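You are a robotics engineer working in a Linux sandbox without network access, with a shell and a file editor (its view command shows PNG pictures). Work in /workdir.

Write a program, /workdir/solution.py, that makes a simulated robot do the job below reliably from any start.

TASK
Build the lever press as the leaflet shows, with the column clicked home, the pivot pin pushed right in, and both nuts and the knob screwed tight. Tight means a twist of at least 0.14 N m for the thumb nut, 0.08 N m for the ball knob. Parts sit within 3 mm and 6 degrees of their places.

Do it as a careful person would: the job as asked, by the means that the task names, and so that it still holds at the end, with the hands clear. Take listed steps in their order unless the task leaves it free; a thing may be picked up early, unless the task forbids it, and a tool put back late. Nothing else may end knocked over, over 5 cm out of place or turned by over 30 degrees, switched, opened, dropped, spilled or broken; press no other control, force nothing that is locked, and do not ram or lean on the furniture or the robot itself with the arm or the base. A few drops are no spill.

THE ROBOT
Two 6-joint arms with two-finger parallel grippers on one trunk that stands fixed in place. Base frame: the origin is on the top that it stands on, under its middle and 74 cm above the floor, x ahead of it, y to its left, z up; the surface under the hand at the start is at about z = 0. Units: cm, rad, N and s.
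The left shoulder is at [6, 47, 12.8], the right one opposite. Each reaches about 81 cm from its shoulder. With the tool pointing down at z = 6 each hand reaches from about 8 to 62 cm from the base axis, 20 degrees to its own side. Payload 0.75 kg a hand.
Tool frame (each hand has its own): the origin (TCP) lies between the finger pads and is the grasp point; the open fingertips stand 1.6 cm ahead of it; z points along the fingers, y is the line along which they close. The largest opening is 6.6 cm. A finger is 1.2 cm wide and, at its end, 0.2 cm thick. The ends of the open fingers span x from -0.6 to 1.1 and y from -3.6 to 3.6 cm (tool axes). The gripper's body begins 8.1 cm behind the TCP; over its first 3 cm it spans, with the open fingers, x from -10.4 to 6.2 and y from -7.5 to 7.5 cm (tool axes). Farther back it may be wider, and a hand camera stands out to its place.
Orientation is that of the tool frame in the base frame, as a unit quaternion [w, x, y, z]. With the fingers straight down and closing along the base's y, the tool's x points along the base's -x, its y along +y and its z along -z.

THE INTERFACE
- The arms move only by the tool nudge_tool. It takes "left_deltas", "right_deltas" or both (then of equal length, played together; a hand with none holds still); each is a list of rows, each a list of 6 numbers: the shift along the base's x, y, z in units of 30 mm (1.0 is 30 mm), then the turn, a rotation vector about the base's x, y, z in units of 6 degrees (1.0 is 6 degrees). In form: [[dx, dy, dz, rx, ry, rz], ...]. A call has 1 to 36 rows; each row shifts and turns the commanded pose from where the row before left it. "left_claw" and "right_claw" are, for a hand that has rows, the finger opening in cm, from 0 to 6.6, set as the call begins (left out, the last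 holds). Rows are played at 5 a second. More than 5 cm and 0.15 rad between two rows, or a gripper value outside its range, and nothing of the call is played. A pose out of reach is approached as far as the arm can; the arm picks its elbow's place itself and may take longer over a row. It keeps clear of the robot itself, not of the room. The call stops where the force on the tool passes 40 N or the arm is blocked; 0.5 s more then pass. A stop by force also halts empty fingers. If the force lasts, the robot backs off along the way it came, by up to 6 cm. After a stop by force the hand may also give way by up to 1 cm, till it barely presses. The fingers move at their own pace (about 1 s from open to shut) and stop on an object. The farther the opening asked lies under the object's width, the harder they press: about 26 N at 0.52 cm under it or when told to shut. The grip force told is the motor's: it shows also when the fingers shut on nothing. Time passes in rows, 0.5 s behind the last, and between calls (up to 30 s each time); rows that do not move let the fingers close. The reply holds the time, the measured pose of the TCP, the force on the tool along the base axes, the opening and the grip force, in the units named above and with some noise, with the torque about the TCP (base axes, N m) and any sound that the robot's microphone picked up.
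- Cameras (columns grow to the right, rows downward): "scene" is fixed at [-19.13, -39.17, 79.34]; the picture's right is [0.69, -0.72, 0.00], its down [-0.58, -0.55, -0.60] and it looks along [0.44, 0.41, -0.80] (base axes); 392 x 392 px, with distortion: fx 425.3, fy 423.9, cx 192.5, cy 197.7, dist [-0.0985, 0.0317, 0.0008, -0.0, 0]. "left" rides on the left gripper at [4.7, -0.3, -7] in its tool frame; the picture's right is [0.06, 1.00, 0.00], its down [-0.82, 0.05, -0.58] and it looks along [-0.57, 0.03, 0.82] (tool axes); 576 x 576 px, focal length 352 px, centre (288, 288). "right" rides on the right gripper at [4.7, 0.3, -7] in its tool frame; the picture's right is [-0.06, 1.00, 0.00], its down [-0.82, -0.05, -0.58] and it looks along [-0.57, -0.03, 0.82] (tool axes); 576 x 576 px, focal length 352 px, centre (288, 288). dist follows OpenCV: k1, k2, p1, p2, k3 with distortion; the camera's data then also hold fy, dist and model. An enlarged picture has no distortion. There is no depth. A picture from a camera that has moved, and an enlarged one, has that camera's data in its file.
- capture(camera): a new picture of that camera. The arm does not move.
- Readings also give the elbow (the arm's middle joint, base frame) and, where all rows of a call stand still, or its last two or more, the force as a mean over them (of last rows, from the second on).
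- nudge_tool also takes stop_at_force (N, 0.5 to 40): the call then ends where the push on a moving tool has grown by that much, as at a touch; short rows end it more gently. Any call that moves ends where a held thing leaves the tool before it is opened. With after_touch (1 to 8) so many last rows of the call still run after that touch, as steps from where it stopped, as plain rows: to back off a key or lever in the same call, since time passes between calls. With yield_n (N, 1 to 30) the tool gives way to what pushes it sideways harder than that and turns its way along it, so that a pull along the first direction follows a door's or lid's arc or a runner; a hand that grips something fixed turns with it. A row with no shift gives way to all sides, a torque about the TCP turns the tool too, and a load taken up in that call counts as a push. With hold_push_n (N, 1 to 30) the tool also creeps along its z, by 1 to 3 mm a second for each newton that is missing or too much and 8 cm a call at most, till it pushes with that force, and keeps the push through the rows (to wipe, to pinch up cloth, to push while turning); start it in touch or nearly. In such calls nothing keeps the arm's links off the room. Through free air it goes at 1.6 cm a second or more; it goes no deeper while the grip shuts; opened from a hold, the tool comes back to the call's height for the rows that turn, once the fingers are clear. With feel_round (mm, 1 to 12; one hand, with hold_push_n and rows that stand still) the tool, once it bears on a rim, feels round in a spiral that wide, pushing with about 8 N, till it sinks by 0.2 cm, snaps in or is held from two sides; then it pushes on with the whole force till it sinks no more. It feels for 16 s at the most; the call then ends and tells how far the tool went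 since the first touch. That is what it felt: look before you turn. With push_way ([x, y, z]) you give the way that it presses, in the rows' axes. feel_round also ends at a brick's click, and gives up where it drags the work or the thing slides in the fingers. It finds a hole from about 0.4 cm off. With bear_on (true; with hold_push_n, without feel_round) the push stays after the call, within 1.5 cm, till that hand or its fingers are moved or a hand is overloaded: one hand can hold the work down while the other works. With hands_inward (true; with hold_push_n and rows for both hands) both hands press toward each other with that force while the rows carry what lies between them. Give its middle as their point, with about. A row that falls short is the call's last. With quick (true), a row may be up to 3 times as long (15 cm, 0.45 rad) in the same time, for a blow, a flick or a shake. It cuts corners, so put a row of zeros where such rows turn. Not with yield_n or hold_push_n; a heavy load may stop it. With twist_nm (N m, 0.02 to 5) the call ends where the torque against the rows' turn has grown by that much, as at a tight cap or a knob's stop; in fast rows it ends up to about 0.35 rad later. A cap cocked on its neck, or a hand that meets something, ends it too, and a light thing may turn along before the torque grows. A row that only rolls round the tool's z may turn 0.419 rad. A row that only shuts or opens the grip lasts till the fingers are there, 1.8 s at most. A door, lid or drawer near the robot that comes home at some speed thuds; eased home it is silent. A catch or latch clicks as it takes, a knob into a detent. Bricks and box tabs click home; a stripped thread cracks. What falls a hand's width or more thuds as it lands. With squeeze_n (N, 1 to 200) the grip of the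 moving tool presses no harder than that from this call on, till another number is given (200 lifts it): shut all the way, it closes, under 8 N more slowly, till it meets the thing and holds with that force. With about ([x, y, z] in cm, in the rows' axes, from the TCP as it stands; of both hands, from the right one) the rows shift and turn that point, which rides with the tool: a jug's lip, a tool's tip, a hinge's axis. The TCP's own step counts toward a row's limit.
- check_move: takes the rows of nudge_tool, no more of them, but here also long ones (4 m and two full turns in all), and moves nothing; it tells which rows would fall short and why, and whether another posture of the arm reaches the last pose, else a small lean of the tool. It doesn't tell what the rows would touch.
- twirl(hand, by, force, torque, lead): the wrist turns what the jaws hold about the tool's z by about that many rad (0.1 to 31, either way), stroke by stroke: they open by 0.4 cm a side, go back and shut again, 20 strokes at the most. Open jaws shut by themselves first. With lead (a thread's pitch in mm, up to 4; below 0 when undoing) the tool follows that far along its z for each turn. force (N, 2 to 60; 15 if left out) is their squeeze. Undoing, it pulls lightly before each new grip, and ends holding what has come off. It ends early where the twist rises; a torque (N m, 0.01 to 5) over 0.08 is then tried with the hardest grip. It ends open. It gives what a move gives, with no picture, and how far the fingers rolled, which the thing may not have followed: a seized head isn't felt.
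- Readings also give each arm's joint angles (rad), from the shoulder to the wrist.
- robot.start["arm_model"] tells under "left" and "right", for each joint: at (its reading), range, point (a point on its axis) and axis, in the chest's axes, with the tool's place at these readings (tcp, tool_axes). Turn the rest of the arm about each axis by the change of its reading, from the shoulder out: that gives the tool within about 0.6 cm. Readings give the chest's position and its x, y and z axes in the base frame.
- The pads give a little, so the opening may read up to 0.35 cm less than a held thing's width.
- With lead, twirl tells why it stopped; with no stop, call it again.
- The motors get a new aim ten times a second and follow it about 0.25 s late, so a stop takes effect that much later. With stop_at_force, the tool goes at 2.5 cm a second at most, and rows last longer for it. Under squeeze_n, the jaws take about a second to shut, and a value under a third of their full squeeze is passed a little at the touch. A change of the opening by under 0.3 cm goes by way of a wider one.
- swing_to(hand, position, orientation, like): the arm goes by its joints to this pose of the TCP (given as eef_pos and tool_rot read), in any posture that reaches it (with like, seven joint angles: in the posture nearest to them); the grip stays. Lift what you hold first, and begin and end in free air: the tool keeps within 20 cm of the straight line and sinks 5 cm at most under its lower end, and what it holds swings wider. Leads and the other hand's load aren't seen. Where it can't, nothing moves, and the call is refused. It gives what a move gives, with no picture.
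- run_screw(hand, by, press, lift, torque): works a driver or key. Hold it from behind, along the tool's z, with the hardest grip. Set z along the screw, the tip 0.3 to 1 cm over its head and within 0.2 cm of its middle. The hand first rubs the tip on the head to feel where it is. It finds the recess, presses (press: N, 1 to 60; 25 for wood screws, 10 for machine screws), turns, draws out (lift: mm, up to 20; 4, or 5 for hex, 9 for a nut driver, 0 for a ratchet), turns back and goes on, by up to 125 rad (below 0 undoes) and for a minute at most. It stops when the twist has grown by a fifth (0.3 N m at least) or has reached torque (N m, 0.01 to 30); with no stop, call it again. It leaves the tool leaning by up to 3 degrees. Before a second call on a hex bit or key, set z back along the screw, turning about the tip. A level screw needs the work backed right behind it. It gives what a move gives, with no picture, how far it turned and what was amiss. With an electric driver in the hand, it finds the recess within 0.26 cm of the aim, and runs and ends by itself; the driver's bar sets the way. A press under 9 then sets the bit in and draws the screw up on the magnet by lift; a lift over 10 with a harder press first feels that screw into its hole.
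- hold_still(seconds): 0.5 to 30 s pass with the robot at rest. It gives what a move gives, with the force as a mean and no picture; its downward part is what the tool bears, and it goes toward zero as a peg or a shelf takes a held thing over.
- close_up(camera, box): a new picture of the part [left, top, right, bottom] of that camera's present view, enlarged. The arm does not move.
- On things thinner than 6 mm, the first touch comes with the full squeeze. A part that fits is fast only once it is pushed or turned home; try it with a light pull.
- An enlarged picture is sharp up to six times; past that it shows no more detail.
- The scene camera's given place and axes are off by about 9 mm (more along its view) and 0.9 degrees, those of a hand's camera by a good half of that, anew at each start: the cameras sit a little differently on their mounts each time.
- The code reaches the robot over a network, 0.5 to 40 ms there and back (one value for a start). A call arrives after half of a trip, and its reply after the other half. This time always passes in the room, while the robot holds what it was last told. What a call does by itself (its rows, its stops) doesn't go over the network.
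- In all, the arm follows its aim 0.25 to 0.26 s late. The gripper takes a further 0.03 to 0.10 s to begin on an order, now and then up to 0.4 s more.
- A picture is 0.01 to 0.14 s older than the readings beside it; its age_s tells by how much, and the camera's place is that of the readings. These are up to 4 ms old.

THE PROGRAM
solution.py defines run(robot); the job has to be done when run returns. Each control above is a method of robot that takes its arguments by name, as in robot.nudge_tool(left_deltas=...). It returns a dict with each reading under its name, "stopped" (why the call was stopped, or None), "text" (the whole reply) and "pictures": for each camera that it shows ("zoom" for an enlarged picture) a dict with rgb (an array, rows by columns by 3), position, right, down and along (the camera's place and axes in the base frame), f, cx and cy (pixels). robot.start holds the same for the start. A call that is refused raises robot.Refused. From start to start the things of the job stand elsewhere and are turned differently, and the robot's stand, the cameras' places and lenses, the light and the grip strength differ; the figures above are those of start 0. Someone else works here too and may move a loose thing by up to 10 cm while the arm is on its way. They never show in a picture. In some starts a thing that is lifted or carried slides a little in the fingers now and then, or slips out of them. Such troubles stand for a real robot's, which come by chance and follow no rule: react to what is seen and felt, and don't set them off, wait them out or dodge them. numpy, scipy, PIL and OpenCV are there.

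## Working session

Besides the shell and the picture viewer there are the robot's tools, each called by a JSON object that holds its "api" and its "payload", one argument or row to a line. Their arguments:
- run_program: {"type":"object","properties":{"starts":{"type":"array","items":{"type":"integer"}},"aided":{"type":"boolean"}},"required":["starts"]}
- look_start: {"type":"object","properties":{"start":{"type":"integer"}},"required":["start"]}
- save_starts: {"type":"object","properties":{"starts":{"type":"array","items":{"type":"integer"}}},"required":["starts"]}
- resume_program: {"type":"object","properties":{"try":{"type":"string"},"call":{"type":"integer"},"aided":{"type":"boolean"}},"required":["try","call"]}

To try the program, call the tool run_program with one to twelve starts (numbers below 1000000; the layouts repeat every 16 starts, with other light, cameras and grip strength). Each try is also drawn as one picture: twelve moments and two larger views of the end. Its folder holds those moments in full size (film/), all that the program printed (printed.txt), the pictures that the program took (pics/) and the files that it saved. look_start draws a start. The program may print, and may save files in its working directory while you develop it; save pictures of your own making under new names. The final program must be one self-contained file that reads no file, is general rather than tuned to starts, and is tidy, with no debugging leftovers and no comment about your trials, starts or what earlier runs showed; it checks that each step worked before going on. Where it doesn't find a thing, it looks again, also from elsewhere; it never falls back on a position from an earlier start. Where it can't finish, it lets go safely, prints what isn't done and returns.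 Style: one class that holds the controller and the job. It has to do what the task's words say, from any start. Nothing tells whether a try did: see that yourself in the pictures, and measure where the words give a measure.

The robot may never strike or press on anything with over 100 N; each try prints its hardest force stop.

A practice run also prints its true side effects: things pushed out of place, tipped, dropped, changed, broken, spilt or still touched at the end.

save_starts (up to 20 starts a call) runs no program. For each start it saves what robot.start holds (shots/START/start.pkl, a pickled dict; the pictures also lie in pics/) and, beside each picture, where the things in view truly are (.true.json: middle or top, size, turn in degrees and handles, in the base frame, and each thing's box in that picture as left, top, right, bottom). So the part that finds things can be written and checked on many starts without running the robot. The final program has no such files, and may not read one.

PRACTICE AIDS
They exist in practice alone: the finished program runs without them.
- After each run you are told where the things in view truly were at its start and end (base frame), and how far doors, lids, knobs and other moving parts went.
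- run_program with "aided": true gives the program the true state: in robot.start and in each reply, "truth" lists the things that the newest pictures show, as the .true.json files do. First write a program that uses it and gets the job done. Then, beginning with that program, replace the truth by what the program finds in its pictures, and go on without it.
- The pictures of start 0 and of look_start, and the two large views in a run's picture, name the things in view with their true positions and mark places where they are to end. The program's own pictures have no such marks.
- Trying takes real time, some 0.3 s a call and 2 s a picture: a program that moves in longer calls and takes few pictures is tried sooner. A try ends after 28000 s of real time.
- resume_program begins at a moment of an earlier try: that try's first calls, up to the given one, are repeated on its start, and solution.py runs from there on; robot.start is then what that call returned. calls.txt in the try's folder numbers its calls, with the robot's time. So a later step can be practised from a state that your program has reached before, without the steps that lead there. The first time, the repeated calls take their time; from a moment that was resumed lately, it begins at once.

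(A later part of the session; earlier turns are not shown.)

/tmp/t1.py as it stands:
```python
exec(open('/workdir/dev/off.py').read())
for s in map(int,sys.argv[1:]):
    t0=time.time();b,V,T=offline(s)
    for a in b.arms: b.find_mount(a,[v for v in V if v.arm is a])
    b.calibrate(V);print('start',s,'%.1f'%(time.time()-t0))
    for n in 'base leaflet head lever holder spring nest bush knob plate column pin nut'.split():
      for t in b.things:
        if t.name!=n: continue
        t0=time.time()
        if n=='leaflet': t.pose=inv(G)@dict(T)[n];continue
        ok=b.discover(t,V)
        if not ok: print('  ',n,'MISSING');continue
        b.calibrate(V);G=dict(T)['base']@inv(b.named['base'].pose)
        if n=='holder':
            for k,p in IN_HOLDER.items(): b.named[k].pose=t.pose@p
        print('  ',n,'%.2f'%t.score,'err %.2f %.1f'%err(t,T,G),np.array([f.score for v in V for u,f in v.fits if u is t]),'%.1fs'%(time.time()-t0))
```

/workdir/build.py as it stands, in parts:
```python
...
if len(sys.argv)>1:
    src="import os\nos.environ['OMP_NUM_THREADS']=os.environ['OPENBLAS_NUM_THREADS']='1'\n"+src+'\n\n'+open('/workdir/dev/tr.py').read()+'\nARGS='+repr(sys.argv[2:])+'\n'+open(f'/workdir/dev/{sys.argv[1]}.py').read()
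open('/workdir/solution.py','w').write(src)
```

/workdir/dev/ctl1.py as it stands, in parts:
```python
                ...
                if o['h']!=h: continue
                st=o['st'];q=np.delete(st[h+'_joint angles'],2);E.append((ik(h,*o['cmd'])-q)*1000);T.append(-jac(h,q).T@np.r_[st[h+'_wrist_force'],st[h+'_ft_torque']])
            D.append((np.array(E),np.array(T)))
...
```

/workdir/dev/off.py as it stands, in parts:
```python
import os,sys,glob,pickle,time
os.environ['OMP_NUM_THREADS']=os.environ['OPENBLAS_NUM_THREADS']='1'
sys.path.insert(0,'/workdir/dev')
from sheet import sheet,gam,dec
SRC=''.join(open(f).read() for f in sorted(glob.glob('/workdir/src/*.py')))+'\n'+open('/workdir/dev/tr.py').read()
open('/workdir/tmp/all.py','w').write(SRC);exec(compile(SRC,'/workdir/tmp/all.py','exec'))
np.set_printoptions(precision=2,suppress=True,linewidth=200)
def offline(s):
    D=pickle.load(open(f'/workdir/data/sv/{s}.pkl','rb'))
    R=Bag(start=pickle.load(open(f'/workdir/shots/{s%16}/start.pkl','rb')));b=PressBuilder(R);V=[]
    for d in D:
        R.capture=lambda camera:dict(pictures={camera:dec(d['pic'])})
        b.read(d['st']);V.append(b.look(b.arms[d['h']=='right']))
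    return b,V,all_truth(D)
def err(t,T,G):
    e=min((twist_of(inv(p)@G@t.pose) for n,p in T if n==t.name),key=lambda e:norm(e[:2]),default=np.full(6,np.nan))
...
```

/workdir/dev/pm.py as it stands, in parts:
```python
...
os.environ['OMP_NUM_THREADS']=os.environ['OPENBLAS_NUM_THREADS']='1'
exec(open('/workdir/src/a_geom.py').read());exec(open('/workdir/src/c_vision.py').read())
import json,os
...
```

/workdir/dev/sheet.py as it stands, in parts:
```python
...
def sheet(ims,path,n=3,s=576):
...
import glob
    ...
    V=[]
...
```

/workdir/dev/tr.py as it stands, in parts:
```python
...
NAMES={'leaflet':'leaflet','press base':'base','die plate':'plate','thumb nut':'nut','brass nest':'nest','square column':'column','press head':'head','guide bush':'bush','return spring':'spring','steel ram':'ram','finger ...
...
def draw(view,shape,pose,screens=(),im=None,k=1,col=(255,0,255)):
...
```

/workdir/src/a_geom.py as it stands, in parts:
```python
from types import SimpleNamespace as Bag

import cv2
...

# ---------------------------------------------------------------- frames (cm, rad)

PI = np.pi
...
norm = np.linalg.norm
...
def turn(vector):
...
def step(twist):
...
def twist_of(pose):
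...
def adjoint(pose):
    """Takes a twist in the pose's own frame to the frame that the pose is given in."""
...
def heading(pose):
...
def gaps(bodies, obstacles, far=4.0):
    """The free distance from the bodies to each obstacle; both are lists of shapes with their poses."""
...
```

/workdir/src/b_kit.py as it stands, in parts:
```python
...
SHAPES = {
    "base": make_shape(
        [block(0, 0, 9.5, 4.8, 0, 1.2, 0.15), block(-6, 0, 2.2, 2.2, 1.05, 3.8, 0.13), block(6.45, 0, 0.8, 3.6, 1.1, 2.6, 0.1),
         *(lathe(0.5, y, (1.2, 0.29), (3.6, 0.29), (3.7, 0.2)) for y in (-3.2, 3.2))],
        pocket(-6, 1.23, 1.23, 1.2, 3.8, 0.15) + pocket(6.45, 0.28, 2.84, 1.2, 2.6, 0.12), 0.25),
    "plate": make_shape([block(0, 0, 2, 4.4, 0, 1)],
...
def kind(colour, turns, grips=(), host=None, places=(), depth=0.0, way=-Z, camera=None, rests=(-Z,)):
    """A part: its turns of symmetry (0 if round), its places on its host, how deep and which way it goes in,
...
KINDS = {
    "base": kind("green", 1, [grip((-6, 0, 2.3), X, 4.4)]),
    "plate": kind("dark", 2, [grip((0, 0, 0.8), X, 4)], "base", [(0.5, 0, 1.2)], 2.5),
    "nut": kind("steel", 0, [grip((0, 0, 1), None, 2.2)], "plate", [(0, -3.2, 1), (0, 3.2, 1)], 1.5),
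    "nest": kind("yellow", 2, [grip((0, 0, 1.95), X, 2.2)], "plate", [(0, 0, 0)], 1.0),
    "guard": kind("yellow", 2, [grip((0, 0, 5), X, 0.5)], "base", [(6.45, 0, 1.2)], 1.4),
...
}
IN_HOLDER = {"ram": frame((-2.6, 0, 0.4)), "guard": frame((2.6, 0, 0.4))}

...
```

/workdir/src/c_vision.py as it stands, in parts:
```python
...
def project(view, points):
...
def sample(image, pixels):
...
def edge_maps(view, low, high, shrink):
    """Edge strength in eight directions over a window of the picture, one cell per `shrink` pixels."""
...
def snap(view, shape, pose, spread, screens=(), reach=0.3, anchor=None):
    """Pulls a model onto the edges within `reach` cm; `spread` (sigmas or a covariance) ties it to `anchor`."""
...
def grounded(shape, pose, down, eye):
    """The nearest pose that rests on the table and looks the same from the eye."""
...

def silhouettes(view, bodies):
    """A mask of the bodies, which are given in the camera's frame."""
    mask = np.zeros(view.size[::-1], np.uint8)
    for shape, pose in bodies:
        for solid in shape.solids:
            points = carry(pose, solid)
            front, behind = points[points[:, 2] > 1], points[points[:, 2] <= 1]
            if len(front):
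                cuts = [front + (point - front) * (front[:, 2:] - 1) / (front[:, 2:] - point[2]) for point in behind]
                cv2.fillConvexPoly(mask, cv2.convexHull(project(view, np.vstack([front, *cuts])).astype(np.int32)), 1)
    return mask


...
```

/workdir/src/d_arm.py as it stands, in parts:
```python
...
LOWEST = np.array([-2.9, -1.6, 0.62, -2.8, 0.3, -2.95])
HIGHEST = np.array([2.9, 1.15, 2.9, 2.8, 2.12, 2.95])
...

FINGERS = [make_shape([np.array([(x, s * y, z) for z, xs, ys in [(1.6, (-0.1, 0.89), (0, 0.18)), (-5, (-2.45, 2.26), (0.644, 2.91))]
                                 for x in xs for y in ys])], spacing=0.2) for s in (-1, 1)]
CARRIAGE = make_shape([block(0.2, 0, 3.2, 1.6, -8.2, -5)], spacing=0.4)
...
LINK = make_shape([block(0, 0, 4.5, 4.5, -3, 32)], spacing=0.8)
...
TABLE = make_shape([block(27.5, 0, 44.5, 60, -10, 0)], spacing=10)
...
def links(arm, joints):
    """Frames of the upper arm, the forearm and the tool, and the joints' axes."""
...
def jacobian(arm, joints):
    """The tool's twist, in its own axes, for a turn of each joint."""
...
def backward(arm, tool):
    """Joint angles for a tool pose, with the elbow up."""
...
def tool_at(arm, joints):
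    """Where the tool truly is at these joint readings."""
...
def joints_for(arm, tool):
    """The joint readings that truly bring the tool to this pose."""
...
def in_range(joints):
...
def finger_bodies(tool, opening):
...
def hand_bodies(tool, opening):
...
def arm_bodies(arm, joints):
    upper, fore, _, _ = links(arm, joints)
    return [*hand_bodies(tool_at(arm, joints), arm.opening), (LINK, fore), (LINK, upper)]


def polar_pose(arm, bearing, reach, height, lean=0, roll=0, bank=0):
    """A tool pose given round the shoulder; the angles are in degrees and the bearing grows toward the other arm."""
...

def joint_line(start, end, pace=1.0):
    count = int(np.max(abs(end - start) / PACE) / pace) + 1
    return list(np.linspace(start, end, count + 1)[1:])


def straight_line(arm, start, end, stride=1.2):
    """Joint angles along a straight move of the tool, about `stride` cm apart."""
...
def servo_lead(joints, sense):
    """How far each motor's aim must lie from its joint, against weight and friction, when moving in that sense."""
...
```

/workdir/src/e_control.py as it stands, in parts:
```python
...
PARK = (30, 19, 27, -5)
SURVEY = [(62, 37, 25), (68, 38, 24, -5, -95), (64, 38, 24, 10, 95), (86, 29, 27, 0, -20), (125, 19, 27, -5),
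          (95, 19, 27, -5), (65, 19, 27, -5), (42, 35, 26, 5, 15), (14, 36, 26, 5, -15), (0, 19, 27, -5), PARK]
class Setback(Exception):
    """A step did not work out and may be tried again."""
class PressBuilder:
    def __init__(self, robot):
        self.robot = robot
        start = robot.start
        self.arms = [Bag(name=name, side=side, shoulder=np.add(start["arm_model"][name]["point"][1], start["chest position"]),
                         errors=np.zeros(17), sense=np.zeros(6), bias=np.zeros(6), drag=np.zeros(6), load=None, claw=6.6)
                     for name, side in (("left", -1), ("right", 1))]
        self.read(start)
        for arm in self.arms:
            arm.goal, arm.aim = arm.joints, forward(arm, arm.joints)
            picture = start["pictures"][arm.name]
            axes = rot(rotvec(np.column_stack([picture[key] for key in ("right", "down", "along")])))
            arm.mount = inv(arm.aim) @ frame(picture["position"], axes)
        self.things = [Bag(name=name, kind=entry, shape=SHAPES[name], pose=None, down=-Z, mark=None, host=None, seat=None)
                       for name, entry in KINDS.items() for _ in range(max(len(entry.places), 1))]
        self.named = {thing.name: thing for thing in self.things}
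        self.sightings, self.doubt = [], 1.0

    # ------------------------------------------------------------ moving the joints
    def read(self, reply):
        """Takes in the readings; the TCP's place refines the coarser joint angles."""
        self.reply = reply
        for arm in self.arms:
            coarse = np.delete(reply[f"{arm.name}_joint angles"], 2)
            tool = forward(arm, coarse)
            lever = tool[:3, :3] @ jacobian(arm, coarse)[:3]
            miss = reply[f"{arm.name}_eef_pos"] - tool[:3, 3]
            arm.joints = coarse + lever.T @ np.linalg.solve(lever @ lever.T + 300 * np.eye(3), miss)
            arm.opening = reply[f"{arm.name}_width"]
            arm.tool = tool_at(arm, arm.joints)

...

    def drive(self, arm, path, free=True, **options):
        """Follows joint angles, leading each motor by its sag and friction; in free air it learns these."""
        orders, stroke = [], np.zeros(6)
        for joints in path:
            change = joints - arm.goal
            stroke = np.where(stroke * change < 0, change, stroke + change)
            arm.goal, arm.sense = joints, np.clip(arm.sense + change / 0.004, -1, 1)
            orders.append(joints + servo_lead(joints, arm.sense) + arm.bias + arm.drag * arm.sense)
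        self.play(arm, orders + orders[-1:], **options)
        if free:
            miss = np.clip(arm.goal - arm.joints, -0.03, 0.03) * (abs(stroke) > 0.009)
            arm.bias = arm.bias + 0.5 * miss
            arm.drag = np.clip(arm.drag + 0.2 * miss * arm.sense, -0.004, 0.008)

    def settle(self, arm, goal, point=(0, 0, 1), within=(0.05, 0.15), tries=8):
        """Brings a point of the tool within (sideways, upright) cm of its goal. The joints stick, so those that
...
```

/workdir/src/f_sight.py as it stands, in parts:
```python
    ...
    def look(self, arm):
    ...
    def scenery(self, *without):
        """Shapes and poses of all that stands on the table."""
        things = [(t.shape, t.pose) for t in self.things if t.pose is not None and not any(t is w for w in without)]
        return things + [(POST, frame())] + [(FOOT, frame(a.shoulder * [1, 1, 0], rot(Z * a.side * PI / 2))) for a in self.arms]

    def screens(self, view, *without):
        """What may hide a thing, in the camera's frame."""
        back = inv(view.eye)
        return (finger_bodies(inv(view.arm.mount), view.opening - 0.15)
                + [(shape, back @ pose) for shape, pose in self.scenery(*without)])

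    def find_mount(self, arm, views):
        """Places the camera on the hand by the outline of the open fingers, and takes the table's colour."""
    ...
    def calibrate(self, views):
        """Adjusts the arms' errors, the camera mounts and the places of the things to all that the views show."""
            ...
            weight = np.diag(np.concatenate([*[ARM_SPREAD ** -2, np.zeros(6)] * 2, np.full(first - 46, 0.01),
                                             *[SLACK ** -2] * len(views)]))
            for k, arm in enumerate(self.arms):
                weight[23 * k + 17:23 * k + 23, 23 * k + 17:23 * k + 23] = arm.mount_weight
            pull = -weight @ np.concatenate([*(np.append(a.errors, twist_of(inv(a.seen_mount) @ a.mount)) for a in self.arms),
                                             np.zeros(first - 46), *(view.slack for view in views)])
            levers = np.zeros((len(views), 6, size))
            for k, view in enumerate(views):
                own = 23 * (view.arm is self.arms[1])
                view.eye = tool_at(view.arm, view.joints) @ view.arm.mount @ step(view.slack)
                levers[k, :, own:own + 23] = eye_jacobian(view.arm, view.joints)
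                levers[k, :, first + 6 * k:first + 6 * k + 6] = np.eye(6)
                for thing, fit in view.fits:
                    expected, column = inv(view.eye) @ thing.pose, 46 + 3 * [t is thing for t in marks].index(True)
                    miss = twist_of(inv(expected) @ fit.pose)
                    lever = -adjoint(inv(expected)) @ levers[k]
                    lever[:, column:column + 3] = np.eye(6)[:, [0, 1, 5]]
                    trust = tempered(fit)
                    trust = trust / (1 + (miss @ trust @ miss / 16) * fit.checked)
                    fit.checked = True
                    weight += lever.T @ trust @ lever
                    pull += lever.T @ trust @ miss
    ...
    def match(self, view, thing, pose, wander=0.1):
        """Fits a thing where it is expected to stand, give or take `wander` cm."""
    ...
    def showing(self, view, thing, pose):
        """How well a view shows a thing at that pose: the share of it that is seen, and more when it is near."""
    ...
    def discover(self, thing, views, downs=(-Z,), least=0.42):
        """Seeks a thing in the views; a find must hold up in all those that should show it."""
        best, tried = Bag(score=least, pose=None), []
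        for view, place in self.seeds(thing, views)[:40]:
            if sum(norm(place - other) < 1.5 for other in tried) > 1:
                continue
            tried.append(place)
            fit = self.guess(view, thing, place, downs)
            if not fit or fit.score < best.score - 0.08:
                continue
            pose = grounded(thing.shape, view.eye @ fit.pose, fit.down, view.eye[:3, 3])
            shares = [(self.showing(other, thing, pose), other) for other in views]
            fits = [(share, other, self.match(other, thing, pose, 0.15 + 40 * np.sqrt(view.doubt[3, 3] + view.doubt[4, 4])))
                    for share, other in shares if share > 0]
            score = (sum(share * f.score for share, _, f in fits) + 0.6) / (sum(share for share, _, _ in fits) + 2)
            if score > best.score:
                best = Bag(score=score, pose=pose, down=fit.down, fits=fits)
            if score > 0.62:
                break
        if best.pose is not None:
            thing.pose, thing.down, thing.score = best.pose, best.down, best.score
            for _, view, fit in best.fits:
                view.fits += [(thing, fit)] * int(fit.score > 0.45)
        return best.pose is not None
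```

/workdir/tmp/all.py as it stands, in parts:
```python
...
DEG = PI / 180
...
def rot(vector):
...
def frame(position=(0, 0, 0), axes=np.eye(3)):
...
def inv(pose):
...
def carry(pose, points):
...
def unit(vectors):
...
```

```bash
cd /workdir && cat >> src/f_sight.py <<'E'

    def find_leaflet(self, views):
        """The leaflet faces the robot; it stands where its rim lies on edges and its print inside the rim."""
        leaflet = self.named["leaflet"]
        places = np.stack(np.meshgrid(np.arange(36, 72, 0.8), np.arange(-26, 26, 0.8), 0), -1).reshape(-1, 1, 3)
        edges = leaflet.shape.edges[::9]
        outward = unit(np.cross(edges[:, 3:6], [-0.88, 0, 0.47]))
        outward *= np.sign(((edges[:, :3] - leaflet.shape.middle) * outward).sum(1))[:, None]
        yaws = np.arange(-6, 7, 3) * DEG
        scores = np.zeros((len(yaws), len(places)))
        for view in views:
            hidden = cv2.dilate(silhouettes(view, self.screens(view, leaflet)), np.ones((15, 15)))[::4, ::4]
            strength = np.pad((edge_maps(view, (0, 0), view.size // 4, 4).max(0) * (hidden == 0))[1:-1, 1:-1], 1)
            for score, yaw in zip(scores, yaws):
                for offset, weight in ((0, 1), (-2, 0.3), (1.6, -0.7), (3, -0.6)):
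                    points = carry(inv(view.eye), places + (edges[:, :3] + offset * outward) @ rot(Z * yaw).T)
                    score += weight * sample(strength, project(view, points) / 4).sum(1)
        yaw, place = np.unravel_index(scores.argmax(), scores.shape)
        leaflet.pose = frame(places[place, 0], rot(Z * yaws[yaw]))
E
sed -i "s/if n=='leaflet': t.pose=inv(G)@dict(T)\[n\];continue/if n=='leaflet': b.find_leaflet(V);print('   leaflet %.2f %.1f'%err(t,T,G),'%.1fs'%(time.time()-t0));continue/" /tmp/t1.py
sed -i "s/print('  ',n,'%.2f'%t.score,.*/print(' ',n,'%.2f'%t.score,'(%.1f %.0f)'%err(t,T,G),end='')/; s/print('start',s/print('\\\\nstart',s/" /tmp/t1.py
(python3 /tmp/t1.py 0 1 2 3 > /tmp/o1 &  python3 /tmp/t1.py 4 6 8 10 >/tmp/o2; wait); cat /tmp/o1 /tmp/o2
```

```text
start 0 0.5
  base 0.62 (0.0 0)   leaflet 1.74 0.7 3.4s
  head 0.74 (0.1 -0)  lever 0.77 (0.2 -0)  holder 0.65 (0.1 0)  spring 0.62 (0.1 0)  nest 0.76 (0.1 0)  bush 0.65 (0.1 0)  knob 0.67 (0.2 0)  plate 0.67 (0.2 -1)  column 0.69 (0.1 -0)  pin 0.70 (0.1 -2)  nut 0.71 (0.1 0)  nut 0.74 (0.1 0)
start 1 0.6
  base 0.67 (0.0 0)   leaflet 0.48 1.9 3.4s
  head 0.66 (0.0 0)  lever 0.73 (0.2 0)  holder 0.68 (0.2 -0)  spring 0.58 (0.1 0)  nest 0.73 (0.1 -0)  bush 0.58 (0.2 0)  knob 0.71 (0.2 0)  plate 0.66 (0.2 -0)  column 0.61 (0.1 1)  pin 0.67 (0.2 -0)  nut 0.62 (0.2 0)  nut 0.59 (0.1 0)
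start 2 0.4
  base 0.72 (0.0 0)   leaflet 0.43 -0.6 3.3s
  head 0.71 (0.4 0)  lever 0.76 (0.1 0)  holder 0.67 (0.1 0)  spring 0.62 (0.1 0)  nest 0.74 (0.1 0)  bush 0.64 (0.2 0)  knob 0.71 (0.2 0)  plate 0.62 (0.2 -1)  column 0.64 (0.1 -0)  pin 0.68 (0.1 -1)  nut 0.72 (0.1 0)  nut 0.65 (0.2 0)
start 3 0.4
  base 0.66 (0.0 0)   leaflet 1.02 -0.4 3.4s
  head 0.73 (0.2 -1)  lever 0.77 (0.2 -1)  holder 0.69 (0.2 -0)  spring 0.64 (0.2 0)  nest 0.68 (0.2 -1)  bush 0.65 (0.4 0)  knob 0.70 (0.3 0)  plate 0.67 (0.2 -0)  column 0.66 (0.1 -0)  pin 0.71 (0.3 -1)  nut 0.67 (0.2 0)  nut 0.75 (0.3 0)
start 4 0.5
  base 0.63 (0.0 0)   leaflet 0.17 2.0 3.5s
  head 0.67 (0.3 1)  lever 0.72 (0.3 1)  holder 0.64 (0.3 1)  spring 0.51 (0.2 0)  nest 0.65 (0.2 0)  bush 0.55 (0.2 0)  knob 0.57 (0.4 0)  plate 0.66 (0.1 0)  column 0.59 (0.2 0)  pin 0.63 (0.3 0)  nut 0.63 (0.3 0)  nut 0.63 (0.3 0)
start 6 0.6
  base 0.65 (0.0 0)   leaflet 1.49 1.3 3.2s
  head 0.72 (0.2 -0)  lever 0.62 (8.5 180)  holder 0.67 (0.1 0)  spring 0.62 (0.1 0)  nest 0.75 (0.3 0)  bush 0.63 (0.1 0)  knob 0.63 (0.1 0)  plate 0.55 (0.4 -1)  column 0.59 (0.1 -0)  pin 0.65 (0.1 0)  nut 0.69 (0.2 0)  nut 0.65 (0.2 0)
start 8 0.4
  base 0.68 (0.0 0)   leaflet 1.44 -0.8 3.3s
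  head 0.73 (0.2 -0)  lever 0.76 (0.1 0)  holder 0.65 (0.1 -0)  spring 0.56 (0.2 0)  nest 0.76 (0.1 -0)  bush 0.63 (0.2 0)  knob 0.67 (0.1 0)  plate 0.74 (0.1 -0)  column 0.63 (0.1 1)  pin 0.65 (0.2 -0)  nut 0.66 (0.2 0)  nut 0.71 (0.1 0)
start 10 0.5
  base 0.61 (0.0 0)   leaflet 0.48 2.0 3.4s
  head 0.66 (0.2 0)  lever 0.72 (0.5 0)  holder 0.67 (0.5 1)  spring 0.56 (0.3 0)  nest 0.71 (0.2 -0)  bush 0.59 (0.2 0)  knob 0.63 (0.5 0)  plate 0.68 (0.1 -0)  column 0.57 (0.2 -0)  pin 0.60 (0.2 -2)  nut 0.65 (0.2 0)  nut 0.61 (0.1 0)
```

```bash
cd /workdir && python3 - <<'E'
s=open('/workdir/src/f_sight.py').read()
old=s[s.index("            pose = grounded(thing.shape"):s.index("        if best.pose is not None:")]
new='''            found = grounded(thing.shape, view.eye @ fit.pose, fit.down, view.eye[:3, 3])
            wander = 0.15 + 40 * np.sqrt(view.doubt[3, 3] + view.doubt[4, 4])
            for pose in (found, half_turned(thing.shape, found))[:1 + (thing.kind.turns == 1 or abs(fit.down[2]) < 0.99)]:
                shares = [(self.showing(other, thing, pose), other) for other in views]
                fits = [(share, other, self.match(other, thing, pose, wander)) for share, other in shares if share > 0]
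                score = (sum(share * f.score for share, _, f in fits) + 0.6) / (sum(share for share, _, _ in fits) + 2)
                if score > best.score:
                    best = Bag(score=score, pose=pose, down=fit.down, fits=fits)
            if best.score > 0.62:
                break
'''
s=s.replace(old,new)
s=s.replace('''        back = inv(view.eye)
        return (finger_bodies(inv(view.arm.mount), view.opening - 0.15)
                + [(shape, back @ pose) for shape, pose in self.scenery(*without)])
''','''        back, arm = inv(view.eye), view.arm
        bodies = finger_bodies(inv(arm.mount), view.opening - 0.15) + [(s, back @ pose) for s, pose in self.scenery(*without)]
        if arm.load and arm.load not in without:
            bodies.append((arm.load.shape, inv(arm.mount) @ arm.hold))
        return bodies
''')
s=s.replace("not any(t is w for w in without)","t not in without").replace("[t is thing for t in marks].index(True)","marks.index(thing)").replace("23 * (view.arm is self.arms[1])","23 * self.arms.index(view.arm)")
s+='''
    def survey(self):
        """Looks over the whole table with both hands, finds the kit and learns the arms' errors from it."""
        views = []
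        for arm in self.arms:
            self.drive(arm, joint_line(arm.goal, backward(arm, polar_pose(arm, *PARK))))
        for arm in self.arms:
            for entry in SURVEY:
                self.drive(arm, joint_line(arm.goal, backward(arm, polar_pose(arm, *entry))))
                views.append(self.look(arm))
            self.find_mount(arm, views[-len(SURVEY):])
        self.calibrate(views)
        for thing in sorted(self.things, key=lambda t: PLAINEST_FIRST.index(t.name)):
            if thing.name == "leaflet":
                self.find_leaflet(views)
            elif thing.name in IN_HOLDER and self.named["holder"].pose is not None:
                self.attach(thing, self.named["holder"], IN_HOLDER[thing.name])
            elif self.discover(thing, views):
                self.calibrate(views)

    def attach(self, thing, host, seat):
        thing.host, thing.pose, thing.down = host, host.pose @ seat, -Z

    def root(self, thing):
        return self.root(thing.host) if thing.host else thing

    def family(self, thing):
        return [t for t in self.things if t.pose is not None and self.root(t) is self.root(thing)]

    def spot(self, view, thing):
        """Where a standing thing shows, as this arm reckons, or None. All that is joined to it is moved along."""
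        fit = self.match(view, thing, thing.pose, 0.15)
        if fit.score < 0.6:
            wide = self.match(view, thing, thing.pose, 0.8)
            fit = wide if wide.score > fit.score + 0.08 else fit
        self.note(view, thing, fit)
        if fit.score < 0.38:
            return None
        seen, middle = view.eye @ fit.pose, thing.shape.middle
        axes = rot(Z * heading(seen @ inv(thing.pose)) * (thing.kind.turns > 0 or thing.host is None))
        change = frame((carry(seen, middle) - axes @ carry(thing.pose, middle)) * [1, 1, 0], axes)
        for member in self.family(thing):
            member.pose = change @ member.pose
        return seen

    def check_hold(self, view):
        """Measures how the load lies between the fingers."""
        arm, thing = view.arm, view.arm.load
        seen, screens = inv(arm.mount) @ arm.hold, self.screens(view, thing)
        lever = adjoint(inv(arm.hold) @ frame(PAD))
        spread = lever * HOLD_SPREAD ** 2 @ lever.T
        fit = snap(view, thing.shape, seen, spread, screens, 0.2)
        self.note(view, thing, fit)
        arm.hold = arm.mount @ fit.pose

    def note(self, *what):
        pass
'''
open('/workdir/src/f_sight.py','w').write(s)
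s=open('/workdir/src/c_vision.py').read()
s=s.replace("def silhouettes(",'''def half_turned(shape, pose):
    middle = carry(pose, shape.middle)
    return frame(middle, rot(Z * PI)) @ frame(-middle) @ pose


def silhouettes(''')
open('/workdir/src/c_vision.py','w').write(s)
s=open('/workdir/src/a_geom.py').read()
s=s.replace("from types import SimpleNamespace as Bag\n","from types import SimpleNamespace\n")
s=s.replace("\n# ---------------------------------------------------------------- frames",'''
# A plain record that equals only itself.
Bag = type("Bag", (SimpleNamespace,), {"__eq__": object.__eq__, "__hash__": object.__hash__})

# ---------------------------------------------------------------- frames''',1)
open('/workdir/src/a_geom.py','w').write(s)
s=open('/workdir/src/b_kit.py').read()
s=s.replace("IN_HOLDER =",'''PLAINEST_FIRST = "base leaflet head lever holder ram guard spring nest bush knob plate column pin nut".split()
IN_HOLDER =''')
open('/workdir/src/b_kit.py','w').write(s)
s=open('/workdir/src/d_arm.py').read()
s=s.replace("\nFINGERS =","""HOLD_SPREAD = np.array([0.1, 0.03, 0.1, 0.012, 0.03, 0.012])
STIFFNESS = np.array([120, 130, 550, 60, 150, 30]) * 145
PAD = np.array([0.3, 0, 1.0])

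FINGERS =""",1)
s=s.replace('''    upper, fore, _, _ = links(arm, joints)
    return [*hand_bodies(tool_at(arm, joints), arm.opening), (LINK, fore), (LINK, upper)]
''','''    tool = tool_at(arm, joints)
    load = [(arm.load.shape, tool @ arm.hold)] if arm.load else []
    return [*hand_bodies(tool, arm.opening), (LINK, links(arm, joints)[1]), *load]
''')
s=s.replace("def joint_line(",'''def drawn_in(arm, tool, height, reach):
    """Joint angles for the tool raised to that height and drawn within that reach, or nearer if it must be."""
    outward = (tool[:3, 3] - arm.shoulder) * [1, 1, 0]
    for radius in np.arange(min(reach, norm(outward)), 0, -1.0):
        joints = joints_for(arm, frame(unit(outward) * radius - outward + Z * max(height - tool[2, 3], 0)) @ tool)
        if joints[2] > LOWEST[2]:
            break
    return np.clip(joints, LOWEST, HIGHEST)


def joint_line(''')
open('/workdir/src/d_arm.py','w').write(s)
s=open('/workdir/src/e_control.py').read()
s=s.replace("pose=None, down=-Z, mark=None, host=None, seat=None)\n                       for name, entry in KINDS.items() for _ in range(max(len(entry.places), 1))]","pose=None, down=-Z, host=None, seat=seat)\n                       for name, entry in KINDS.items() for seat in entry.places or [None]]")
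s=s.replace("        self.sightings, self.doubt = [], 1.0\n","")
s=s.replace("def drive(self, arm, path, free=True, **options):","def drive(self, arm, path, free=True, force=(0, 0, 0), **options):")
s=s.replace("""            orders.append(joints + servo_lead(joints, arm.sense) + arm.bias + arm.drag * arm.sense)
""","""            press = force @ arm.tool[:3, :3] @ jacobian(arm, joints)[:3] / STIFFNESS
            orders.append(joints + servo_lead(joints, arm.sense) + arm.bias + arm.drag * arm.sense + press)
""")
s+='''
    def glide(self, arm, goal, stride=0.8, **options):
        """Moves the tool in a straight line."""
        self.drive(arm, straight_line(arm, tool_at(arm, arm.goal), goal, stride), **options)

    def set_claw(self, arm, opening, rows=4):
        arm.claw = min(opening, 6.6)
        self.read(self.robot.nudge_tool(**{f"{arm.name}_deltas": [[0] * 6] * rows, f"{arm.name}_claw": float(arm.claw)}))

    def travel(self, arm, goal):
        """Goes to a tool pose by the shortest of several ways, over or round things, that keeps clear of them."""
        other, end = self.arms[arm is self.arms[0]], joints_for(arm, goal)
        obstacles = self.scenery() + [(TABLE, frame())] + arm_bodies(other, other.joints)
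        need = np.minimum(*(gaps(arm_bodies(arm, joints), obstacles, 3.0) for joints in (arm.joints, end))) - 0.3
        paths = []
        for height, reach in [(h, r) for r in (70, 36, 24) for h in (0, 10, 15, 20, 25, 29, 33)]:
            stops = [arm.goal, *(drawn_in(arm, tool, height, r) for tool, r in
                                 ((arm.tool, 70), (arm.tool, reach), (goal, reach), (goal, 70))), end]
            paths.append([joints for a, b in zip(stops, stops[1:]) for joints in joint_line(a, b)])
        best = Bag(room=-1.5, path=None)
        for path in sorted(paths, key=len):
            room = 0.0
            for joints in path:
                left = gaps(arm_bodies(arm, joints), obstacles, 3.0)
                room = min(room, np.where(left < np.minimum(need, 0.8), -9, left - need).min())
                if room <= best.room:
                    break
            else:
                best = Bag(room=room, path=path)
                if room == 0:
                    break
        if best.path is None:
            raise Setback(f"the {arm.name} arm has no clear way")
        self.drive(arm, best.path)

    def park(self, arm):
        goal = polar_pose(arm, *PARK)
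        if norm(arm.tool[:3, 3] - goal[:3, 3]) > 5:
            self.travel(arm, goal)
'''
open('/workdir/src/e_control.py','w').write(s)
E
cat > src/g_plan.py <<'E'

    # ------------------------------------------------------------ choosing grips

    def holds(self, thing):
        """Ways to hold a thing, the best first; each has the thing's pose in the tool's frame."""
        found = []
        for rank, grip in enumerate(thing.kind.grips):
            for side in (1, -1) if thing.kind.turns == 1 else (1,):
                across = side * (X if grip.across is None else grip.across)
                for tilt in np.radians([0] if thing.name in TWISTS else [0, 15, -15, 30, -30]):
                    forward = rot(across * tilt) @ -Z
                    tool = frame(grip.point, np.column_stack([np.cross(across, forward), across, forward]))
                    pad = PAD * [thing.name not in TWISTS, 1, 1]
                    found.append(Bag(pose=frame(pad) @ inv(tool), width=grip.width, cost=rank + 6 * abs(tilt - grip.tilt)))
        return sorted(found, key=lambda hold: hold.cost)

    def stance(self, arm, thing, hold, pose, retreat, camera=None):
        """The best of the like turns in which a thing at that pose can be held, with room to come and go."""
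        options, count = [], thing.kind.turns or 24
        for k in range(count):
            turned = pose @ turn(Z * 2 * PI * k / count)
            tools = [frame(shift) @ turned @ inv(hold.pose) for shift in (0 * Z, retreat, retreat + 2 * Z)]
            joints = np.array([joints_for(arm, tool) for tool in tools])
            if in_range(joints):
                strain = np.exp(-np.minimum(joints - LOWEST, HIGHEST - joints).min(0) / 0.15).sum() + 0.03 * joints[0, 5] ** 2
                aside = 0 if camera is None else 2 * (1 - tools[0][:3, 0] @ camera)
                options.append(Bag(cost=strain + aside, pose=turned, tools=tools))
        best, obstacles = Bag(cost=np.inf), self.scenery(thing)
        kin = np.array([t.host is not None and self.root(t) is self.named["base"] or t is self.named["base"] and camera is not None
                        for t in self.things if t.pose is not None and t is not thing] + [False] * 3)
        for option in sorted(options, key=lambda o: o.cost):
            if option.cost >= best.cost:
                break
            bodies = [hand_bodies(tool, min(hold.width + 1.4, 6.6)) for tool in option.tools]
            fingers = gaps([body for hand in bodies for body in hand[:2]], obstacles).min()
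            palm = gaps([body for hand in bodies for body in hand[2:]], obstacles + [(TABLE, frame())]).min()
            option.cost += max(1.2 - fingers, 0) * 2 + max(3 - palm, 0)
            if fingers > 0.15 and palm > 0.8 and option.cost < best.cost:
                best = option
        return best

    def plan(self, thing, target, retreat, camera=None):
        """The best arm and hold for taking a thing to a target, or None."""
        best = None
        for hold in self.holds(thing):
            for arm in self.arms:
                if best and hold.cost >= best.cost:
                    return best
                take = self.stance(arm, thing, hold, thing.pose, 3 * Z)
                give = self.stance(arm, thing, hold, target, retreat, camera) if take.cost < np.inf else take
                cost = hold.cost + take.cost + give.cost
                if cost < (best.cost if best else np.inf):
                    best = Bag(cost=cost, arm=arm, hold=hold, take=inv(thing.pose) @ take.pose, give=inv(target) @ give.pose)
        return best

    # ------------------------------------------------------------ taking and giving

    def take(self, thing, plan):
        arm, hold = plan.arm, plan.hold
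        self.park(self.arms[arm is self.arms[0]])
        self.travel(arm, frame(5 * Z) @ thing.pose @ plan.take @ inv(hold.pose))
        self.set_claw(arm, hold.width + 1.6, 2)
        for height in (1.8, 0):
            seen = self.spot(self.look(arm), thing)
            if seen is None:
                raise Setback(f"the {thing.name} is not where it was")
            goal = frame(height * Z) @ seen @ plan.take @ inv(hold.pose)
            self.glide(arm, goal)
        self.settle(arm, goal, within=(0.1, 0.12), tries=5)
        seen = self.spot(self.look(arm), thing)
        if seen is None:
            raise Setback(f"the {thing.name} is not where it was")
        self.set_claw(arm, 0)
        if abs(arm.opening - hold.width + 0.1) > 0.35:
            raise Setback(f"the fingers missed the {thing.name}")
        miss = twist_of(frame(-PAD) @ inv(arm.tool) @ seen @ plan.take @ inv(hold.pose) @ frame(PAD))
        arm.load, arm.hold = thing, frame(PAD) @ step(miss * [1, 0, 1, 0, 1, 0]) @ frame(-PAD) @ hold.pose
        thing.pose, thing.host = None, None
        self.glide(arm, frame(4.5 * Z) @ arm.tool)
        self.check_hold(self.look(arm))
E
sed -i 's/^IN_HOLDER =/TWISTS = {"nut": 0.14, "knob": 0.08}\nIN_HOLDER =/' src/b_kit.py
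cat > dev/common.py <<'E'
import pickle,time,traceback,sys
np.set_printoptions(precision=2,suppress=True,linewidth=200)
LOG=open('log.txt','w')
def log(*a): print(*a,file=LOG,flush=True)
class Spy:
    def __init__(s,r): s.r=r;s.start=r.start;s.Refused=r.Refused;s.n=0;s.truth={}
    def __getattr__(s,name):
        def call(**k):
            r=getattr(s.r,name)(**k);s.n+=1
            for t in r.get('truth') or []:
                if t['name'] in NAMES: s.truth[NAMES[t['name']]]=t
            extra=[l for l in r.get('text','').split('\n') if l.strip() and not l.startswith(('left','right','t:','chest','truth'))]
            if name not in('capture','close_up'):
                h=k.get('hand') or ('left' if 'left_deltas' in k else 'right')
                log(f'   #{s.n} {name} {h[0]} t={r["t"]:.0f}',{a:(len(b) if 'deltas' in a else b) for a,b in k.items() if a!='hand' and 'claw' not in a},np.array(r[h+'_eef_pos']),'F',np.array(r[h+'_wrist_force']),'w',r[h+'_width'],r[h+'_gripper_force'],' | '.join(extra))
            return r
        return call
def pack(o,memo):
    if id(o) in memo: return memo[id(o)]
    if isinstance(o,Bag):
        for n in KINDS:
            if o is KINDS[n]: return ('@kind',n)
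            if o is SHAPES[n]: return ('@shape',n)
        d=memo[id(o)]={'@bag':1};d.update({k:pack(v,memo) for k,v in vars(o).items()});return d
    if isinstance(o,list): return [pack(v,memo) for v in o]
    if isinstance(o,dict): return {k:pack(v,memo) for k,v in o.items()}
    return o
def unpack(o,memo):
    if id(o) in memo: return memo[id(o)]
    if isinstance(o,tuple) and len(o)==2 and isinstance(o[0],str) and o[0] in('@kind','@shape'): return (KINDS if o[0]=='@kind' else SHAPES)[o[1]]
    if isinstance(o,dict) and '@bag' in o:
        b=memo[id(o)]=Bag();vars(b).update({k:unpack(v,memo) for k,v in o.items() if k!='@bag'});return b
    if isinstance(o,list): return [unpack(v,memo) for v in o]
    if isinstance(o,dict): return {k:unpack(v,memo) for k,v in o.items()}
    return o
class Dev(PressBuilder):
    def __init__(s,r): super().__init__(Spy(r))
    def note(s,view,thing=None,fit=None,*rest):
        if isinstance(view,str): return log('  ',view,*[x for x in(thing,fit,*rest) if x is not None])
        a=view.arm;held=a.load is thing
        ref=inv(a.mount)@a.hold if held else inv(view.eye)@thing.pose if thing.pose is not None else fit.pose
        d=twist_of(inv(ref)@fit.pose)
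        log(f'  fit#{s.robot.n}',thing.name,'held' if held else '','%.2f len %.0f'%(fit.score,fit.length),d[:3],d[3:]/DEG)
        view.im=draw(view,thing.shape,fit.pose,s.screens(view,thing),getattr(view,'im',None),1,(0,255,255) if held else (255,0,255))
        view.n=getattr(view,'n',s.robot.n);im=view.im.copy();cv2.putText(im,str(view.n),(5,25),0,.8,(255,0,0),2)
        cv2.imwrite(f'v{view.n:04d}.jpg',im[...,::-1])
    def save(s,tag):
        pickle.dump(pack({k:v for k,v in vars(s).items() if k not in('robot','reply')},{}),open(f'ck_{tag}.pkl','wb'));log('CHECKPOINT',tag,s.robot.n)
    def restore(s,path): vars(s).update(unpack(pickle.load(open(path,'rb')),{}))
    def tell(s,*names):
        for n in names:
            t=s.robot.truth.get(n)
            if t: log('  TRUTH',n,{k:v for k,v in t.items() if k not in('name','size')})
E
sed -i "s#open('/workdir/dev/tr.py').read()#open('/workdir/dev/tr.py').read()+open('/workdir/dev/common.py').read()#" build.py
cat > dev/t1.py <<'E'
def run(robot):
    b=Dev(robot);b.survey();b.save('survey')
    for t in b.things: log(t.name,None if t.pose is None else (t.pose[:3,3],heading(t.pose)/DEG))
    base=b.named['base'];target=frame((21,-3,0),rot(Z*-71*DEG))
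    p=b.plan(base,target,2*Z);a=p.arm;log(p.cost,a.name)
    b.take(base,p);b.tell('base');log('sag',a.tool[:3,3]-tool_at(a,a.goal)[:3,3])
    g=target@inv(a.hold);b.travel(a,frame(4*Z)@g);b.check_hold(b.look(a));b.tell('base');g=target@inv(a.hold)
    b.glide(a,frame(-.3*Z)@g,.4,free=False);b.set_claw(a,6.6);b.glide(a,frame(8*Z)@g);b.look(a);b.tell('base')
E
python3 build.py t1
```

```text
(no output)
```

{"api": "run_program", "payload": {
  "starts": [7],
  "aided": true
}}

```text
start 7: the program crashed; ended at 121 s after 61 calls; force stops 1, the hardest at 40 N; side effects: pr base is still touched; picture: runs/014_start7/film.png
truly, at the start (base frame, cm): press base middle [24.2, -1.9, 1.9], turned 52.0 degrees; die plate middle [39.5, 14.0, 0.5], turned -87.0 degrees; brass nest middle [40.4, 41.8, 1.2], turned 10.0 degrees; press head middle [15.2, 19.1, 4.4], turned -93.0 degrees; guide bush middle [51.7, -27.4, 1.9], turned 160.0 degrees; return spring middle [37.4, -4.2, 1.1], turned 124.0 degrees; steel ram middle [42.6, -15.5, 5.2], turned -74.0 degrees; finger guard middle [44.1, -20.5, 3.4], turned -74.0 degrees; red lever middle [31.9, -22.7, 1.6], turned -88.0 degrees; pivot pin middle [21.4, -28.6, 0.9], turned -114.0 degrees; thumb nut middle [24.5, 26.5, 0.7], turned 48.0 degrees; thumb nut middle [13.2, 31.8, 0.7], turned -160.0 degrees; square column middle [43.3, 27.5, 5.6], turned -95.0 degrees; ball knob middle [41.7, -44.3, 1.4], turned 52.0 degrees; wooden holder middle [43.3, -18.0, 1.5], turned -74.0 degrees; leaflet middle [60.2, 1.5, 13.3], turned -88.0 degrees
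truly, at the end (base frame, cm): press base middle [23.3, -4.0, 3.4], turned 52.0 degrees; die plate middle [39.5, 14.0, 0.5], turned -87.0 degrees; brass nest middle [40.4, 41.8, 1.2], turned 10.0 degrees; press head middle [15.2, 19.1, 4.4], turned -93.0 degrees; guide bush middle [51.7, -27.4, 1.9], turned 160.0 degrees; return spring middle [37.4, -4.2, 1.1], turned 124.0 degrees; steel ram middle [42.6, -15.5, 5.2], turned -74.0 degrees; finger guard middle [44.1, -20.5, 3.4], turned -74.0 degrees; pivot pin middle [21.4, -28.6, 0.9], turned -114.0 degrees; thumb nut middle [24.5, 26.5, 0.7], turned 48.0 degrees; thumb nut middle [13.2, 31.8, 0.7], turned -160.0 degrees; square column middle [43.3, 27.5, 5.6], turned -95.0 degrees; ball knob middle [41.7, -44.3, 1.4], turned 52.0 degrees; wooden holder middle [43.3, -18.0, 1.5], turned -74.0 degrees; leaflet middle [60.2, 1.5, 13.3], turned -88.0 degrees
Traceback (most recent call last):
  File "solution.py", line 1213, in run
    g=target@inv(a.hold);b.travel(a,frame(4*Z)@g);b.check_hold(b.look(a));b.tell('base');g=target@inv(a.hold)
                         ~~~~~~~~^^^^^^^^^^^^^^^^
  File "solution.py", line 801, in travel
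    self.drive(arm, best.path)
    ~~~~~~~~~~^^^^^^^^^^^^^^^^
  File "solution.py", line 738, in drive
    self.play(arm, orders + orders[-1:], **options)
    ~~~~~~~~~^^^^^^^^^^^^^^^^^^^^^^^^^^^^^^^^^^^^^^
  File "solution.py", line 727, in play
    raise Setback(f"the {arm.name} arm was stopped: {self.reply['stopped']}")
<run_path>.Setback: the right arm was stopped: stopped in row 4 (right hand): the force on the tool passed its limit at 40 N (the readings are from after the stop); the commanded pose is now the measured one
```

```bash
cd /workdir && tail -n 36 runs/014_start7/log.txt | cut -c1-330; cat > dev/vs.py <<'E'
import sys,glob;sys.path.insert(0,'/workdir/dev')
from sheet import *
d=sorted(glob.glob(f'/workdir/runs/{sys.argv[1]}*'))[-1];lo,hi=int(sys.argv[2]),int(sys.argv[3])
F=[f for f in sorted(glob.glob(d+'/v*.jpg')) if lo<=int(f[-8:-4])<=hi]
n=int(sys.argv[4]) if len(sys.argv)>4 else min(len(F),3)
sheet([cv2.imread(f)[...,::-1] for f in F],'/workdir/tmp/a.png',n,int(sys.argv[5]) if len(sys.argv)>5 else min(576,1500//n))
E
python3 dev/vs.py 014 0 99 4
```

```text
   #45 nudge_tool r t=82 {'right_deltas': 10} [ 22.16 -37.43  27.05] F [ 2.   0.4 -2. ] w 6.58 0.1 
CHECKPOINT survey 46
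base (array([24.49, -1.93, -0.  ]), np.float64(52.509456287630115))
plate (array([39.82, 14.12,  0.  ]), np.float64(92.92223817673563))
nut (array([13.39, 32.06,  0.  ]), np.float64(0.9629525567070764))
nut (array([24.65, 26.76, -0.  ]), np.float64(0.39149356881881286))
nest (array([40.66, 42.1 ,  0.  ]), np.float64(10.104328697940552))
guard (array([ 44.46, -20.53,   0.4 ]), np.float64(-73.55518595534564))
column (array([43.59, 27.73,  0.  ]), np.float64(-3.902500440460752))
head (array([15.61, 22.56,  0.  ]), np.float64(-92.96225832597793))
bush (array([ 52.11, -27.6 ,   0.  ]), np.float64(1.7988729065939797))
spring (array([37.82, -4.19,  0.  ]), np.float64(5.9392429431594564))
ram (array([ 42.99, -15.54,   0.4 ]), np.float64(-73.55518595534564))
lever (array([ 32.11, -18.52,  -0.  ]), np.float64(-87.74372805935695))
pin (array([ 21.12, -28.54,   0.87]), np.float64(-114.4034590512166))
knob (array([ 42.13, -44.64,   0.  ]), np.float64(0.006666113713769082))
holder (array([ 43.74, -18.11,   0.  ]), np.float64(-73.66446311506976))
leaflet (array([60. ,  1.2,  0. ]), np.float64(0.0))
0.162836019181493 right
   #47 nudge_tool r t=106 {'right_deltas': 33} [19.7  -7.29  8.28] F [1.2 0.4 5.4] w 6.58 0.1 
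   #48 nudge_tool r t=107 {'right_deltas': 2} [19.66 -7.34  8.09] F [2.2 3.  5.1] w 6.0 0.0 
  fit#49 base  0.71 len 80 [-0.11 -0.08  0.22] [ 0.63 -0.41 -0.06]
   #50 nudge_tool r t=109 {'right_deltas': 5} [19.94 -7.35  5.17] F [0.5 2.9 5.9] w 6.0 0.1 
  fit#51 base  0.71 len 73 [ 0.01 -0.04  0.17] [ 0.81 -0.28 -0.29]
   #52 nudge_tool r t=110 {'right_deltas': 4} [20.29 -7.3   3.36] F [0.7 3.6 6.4] w 6.0 0.0 
   #53 nudge_tool r t=111 {'right_deltas': 4} [20.39 -7.17  3.36] F [ 0.   2.2 -0.4] w 6.0 0.1 
   #54 nudge_tool r t=113 {'right_deltas': 4} [20.49 -7.38  3.39] F [-0.9 -2.4 -0.3] w 6.0 0.1 
   #55 nudge_tool r t=114 {'right_deltas': 4} [20.61 -7.35  3.46] F [3.8 9.  0.8] w 6.0 0.1 
   #56 nudge_tool r t=115 {'right_deltas': 4} [20.74 -7.36  3.32] F [-2.  -2.7  5.4] w 6.0 0.1 
  fit#57 base  0.65 len 65 [-0.    0.04  0.14] [ 0.71 -0.02  0.12]
   #58 nudge_tool r t=117 {'right_deltas': 4} [20.69 -7.38  3.29] F [-3.4 -9.1  5. ] w 4.38 33.2 
   #59 nudge_tool r t=119 {'right_deltas': 7} [20.21 -8.3   4.75] F [  0.7   2.9 -32.9] w 4.4 33.1 
  fit#60 base held 0.68 len 62 [-0.02  0.04 -0.07] [ 1.    0.47 -0.08]
  TRUTH base {'centre': [23.7, -3.1, 2.8], 'yaw': 52.0, 'tilt': 5, 'foot_top_z': [0.0, 5.6]}
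sag [-0.42 -0.97 -3.09]
   #61 nudge_tool r t=121 {'right_deltas': 27} [19.85 -9.04  5.93] F [ 0.  -1.8 -2.9] w 4.41 32.9 stops so far: 1, the hardest at 40 N | stopped in row 4 (right hand): the force on the tool passed its limit at 40 N (the readings are from after the stop); the commanded pose is now the measured one
```

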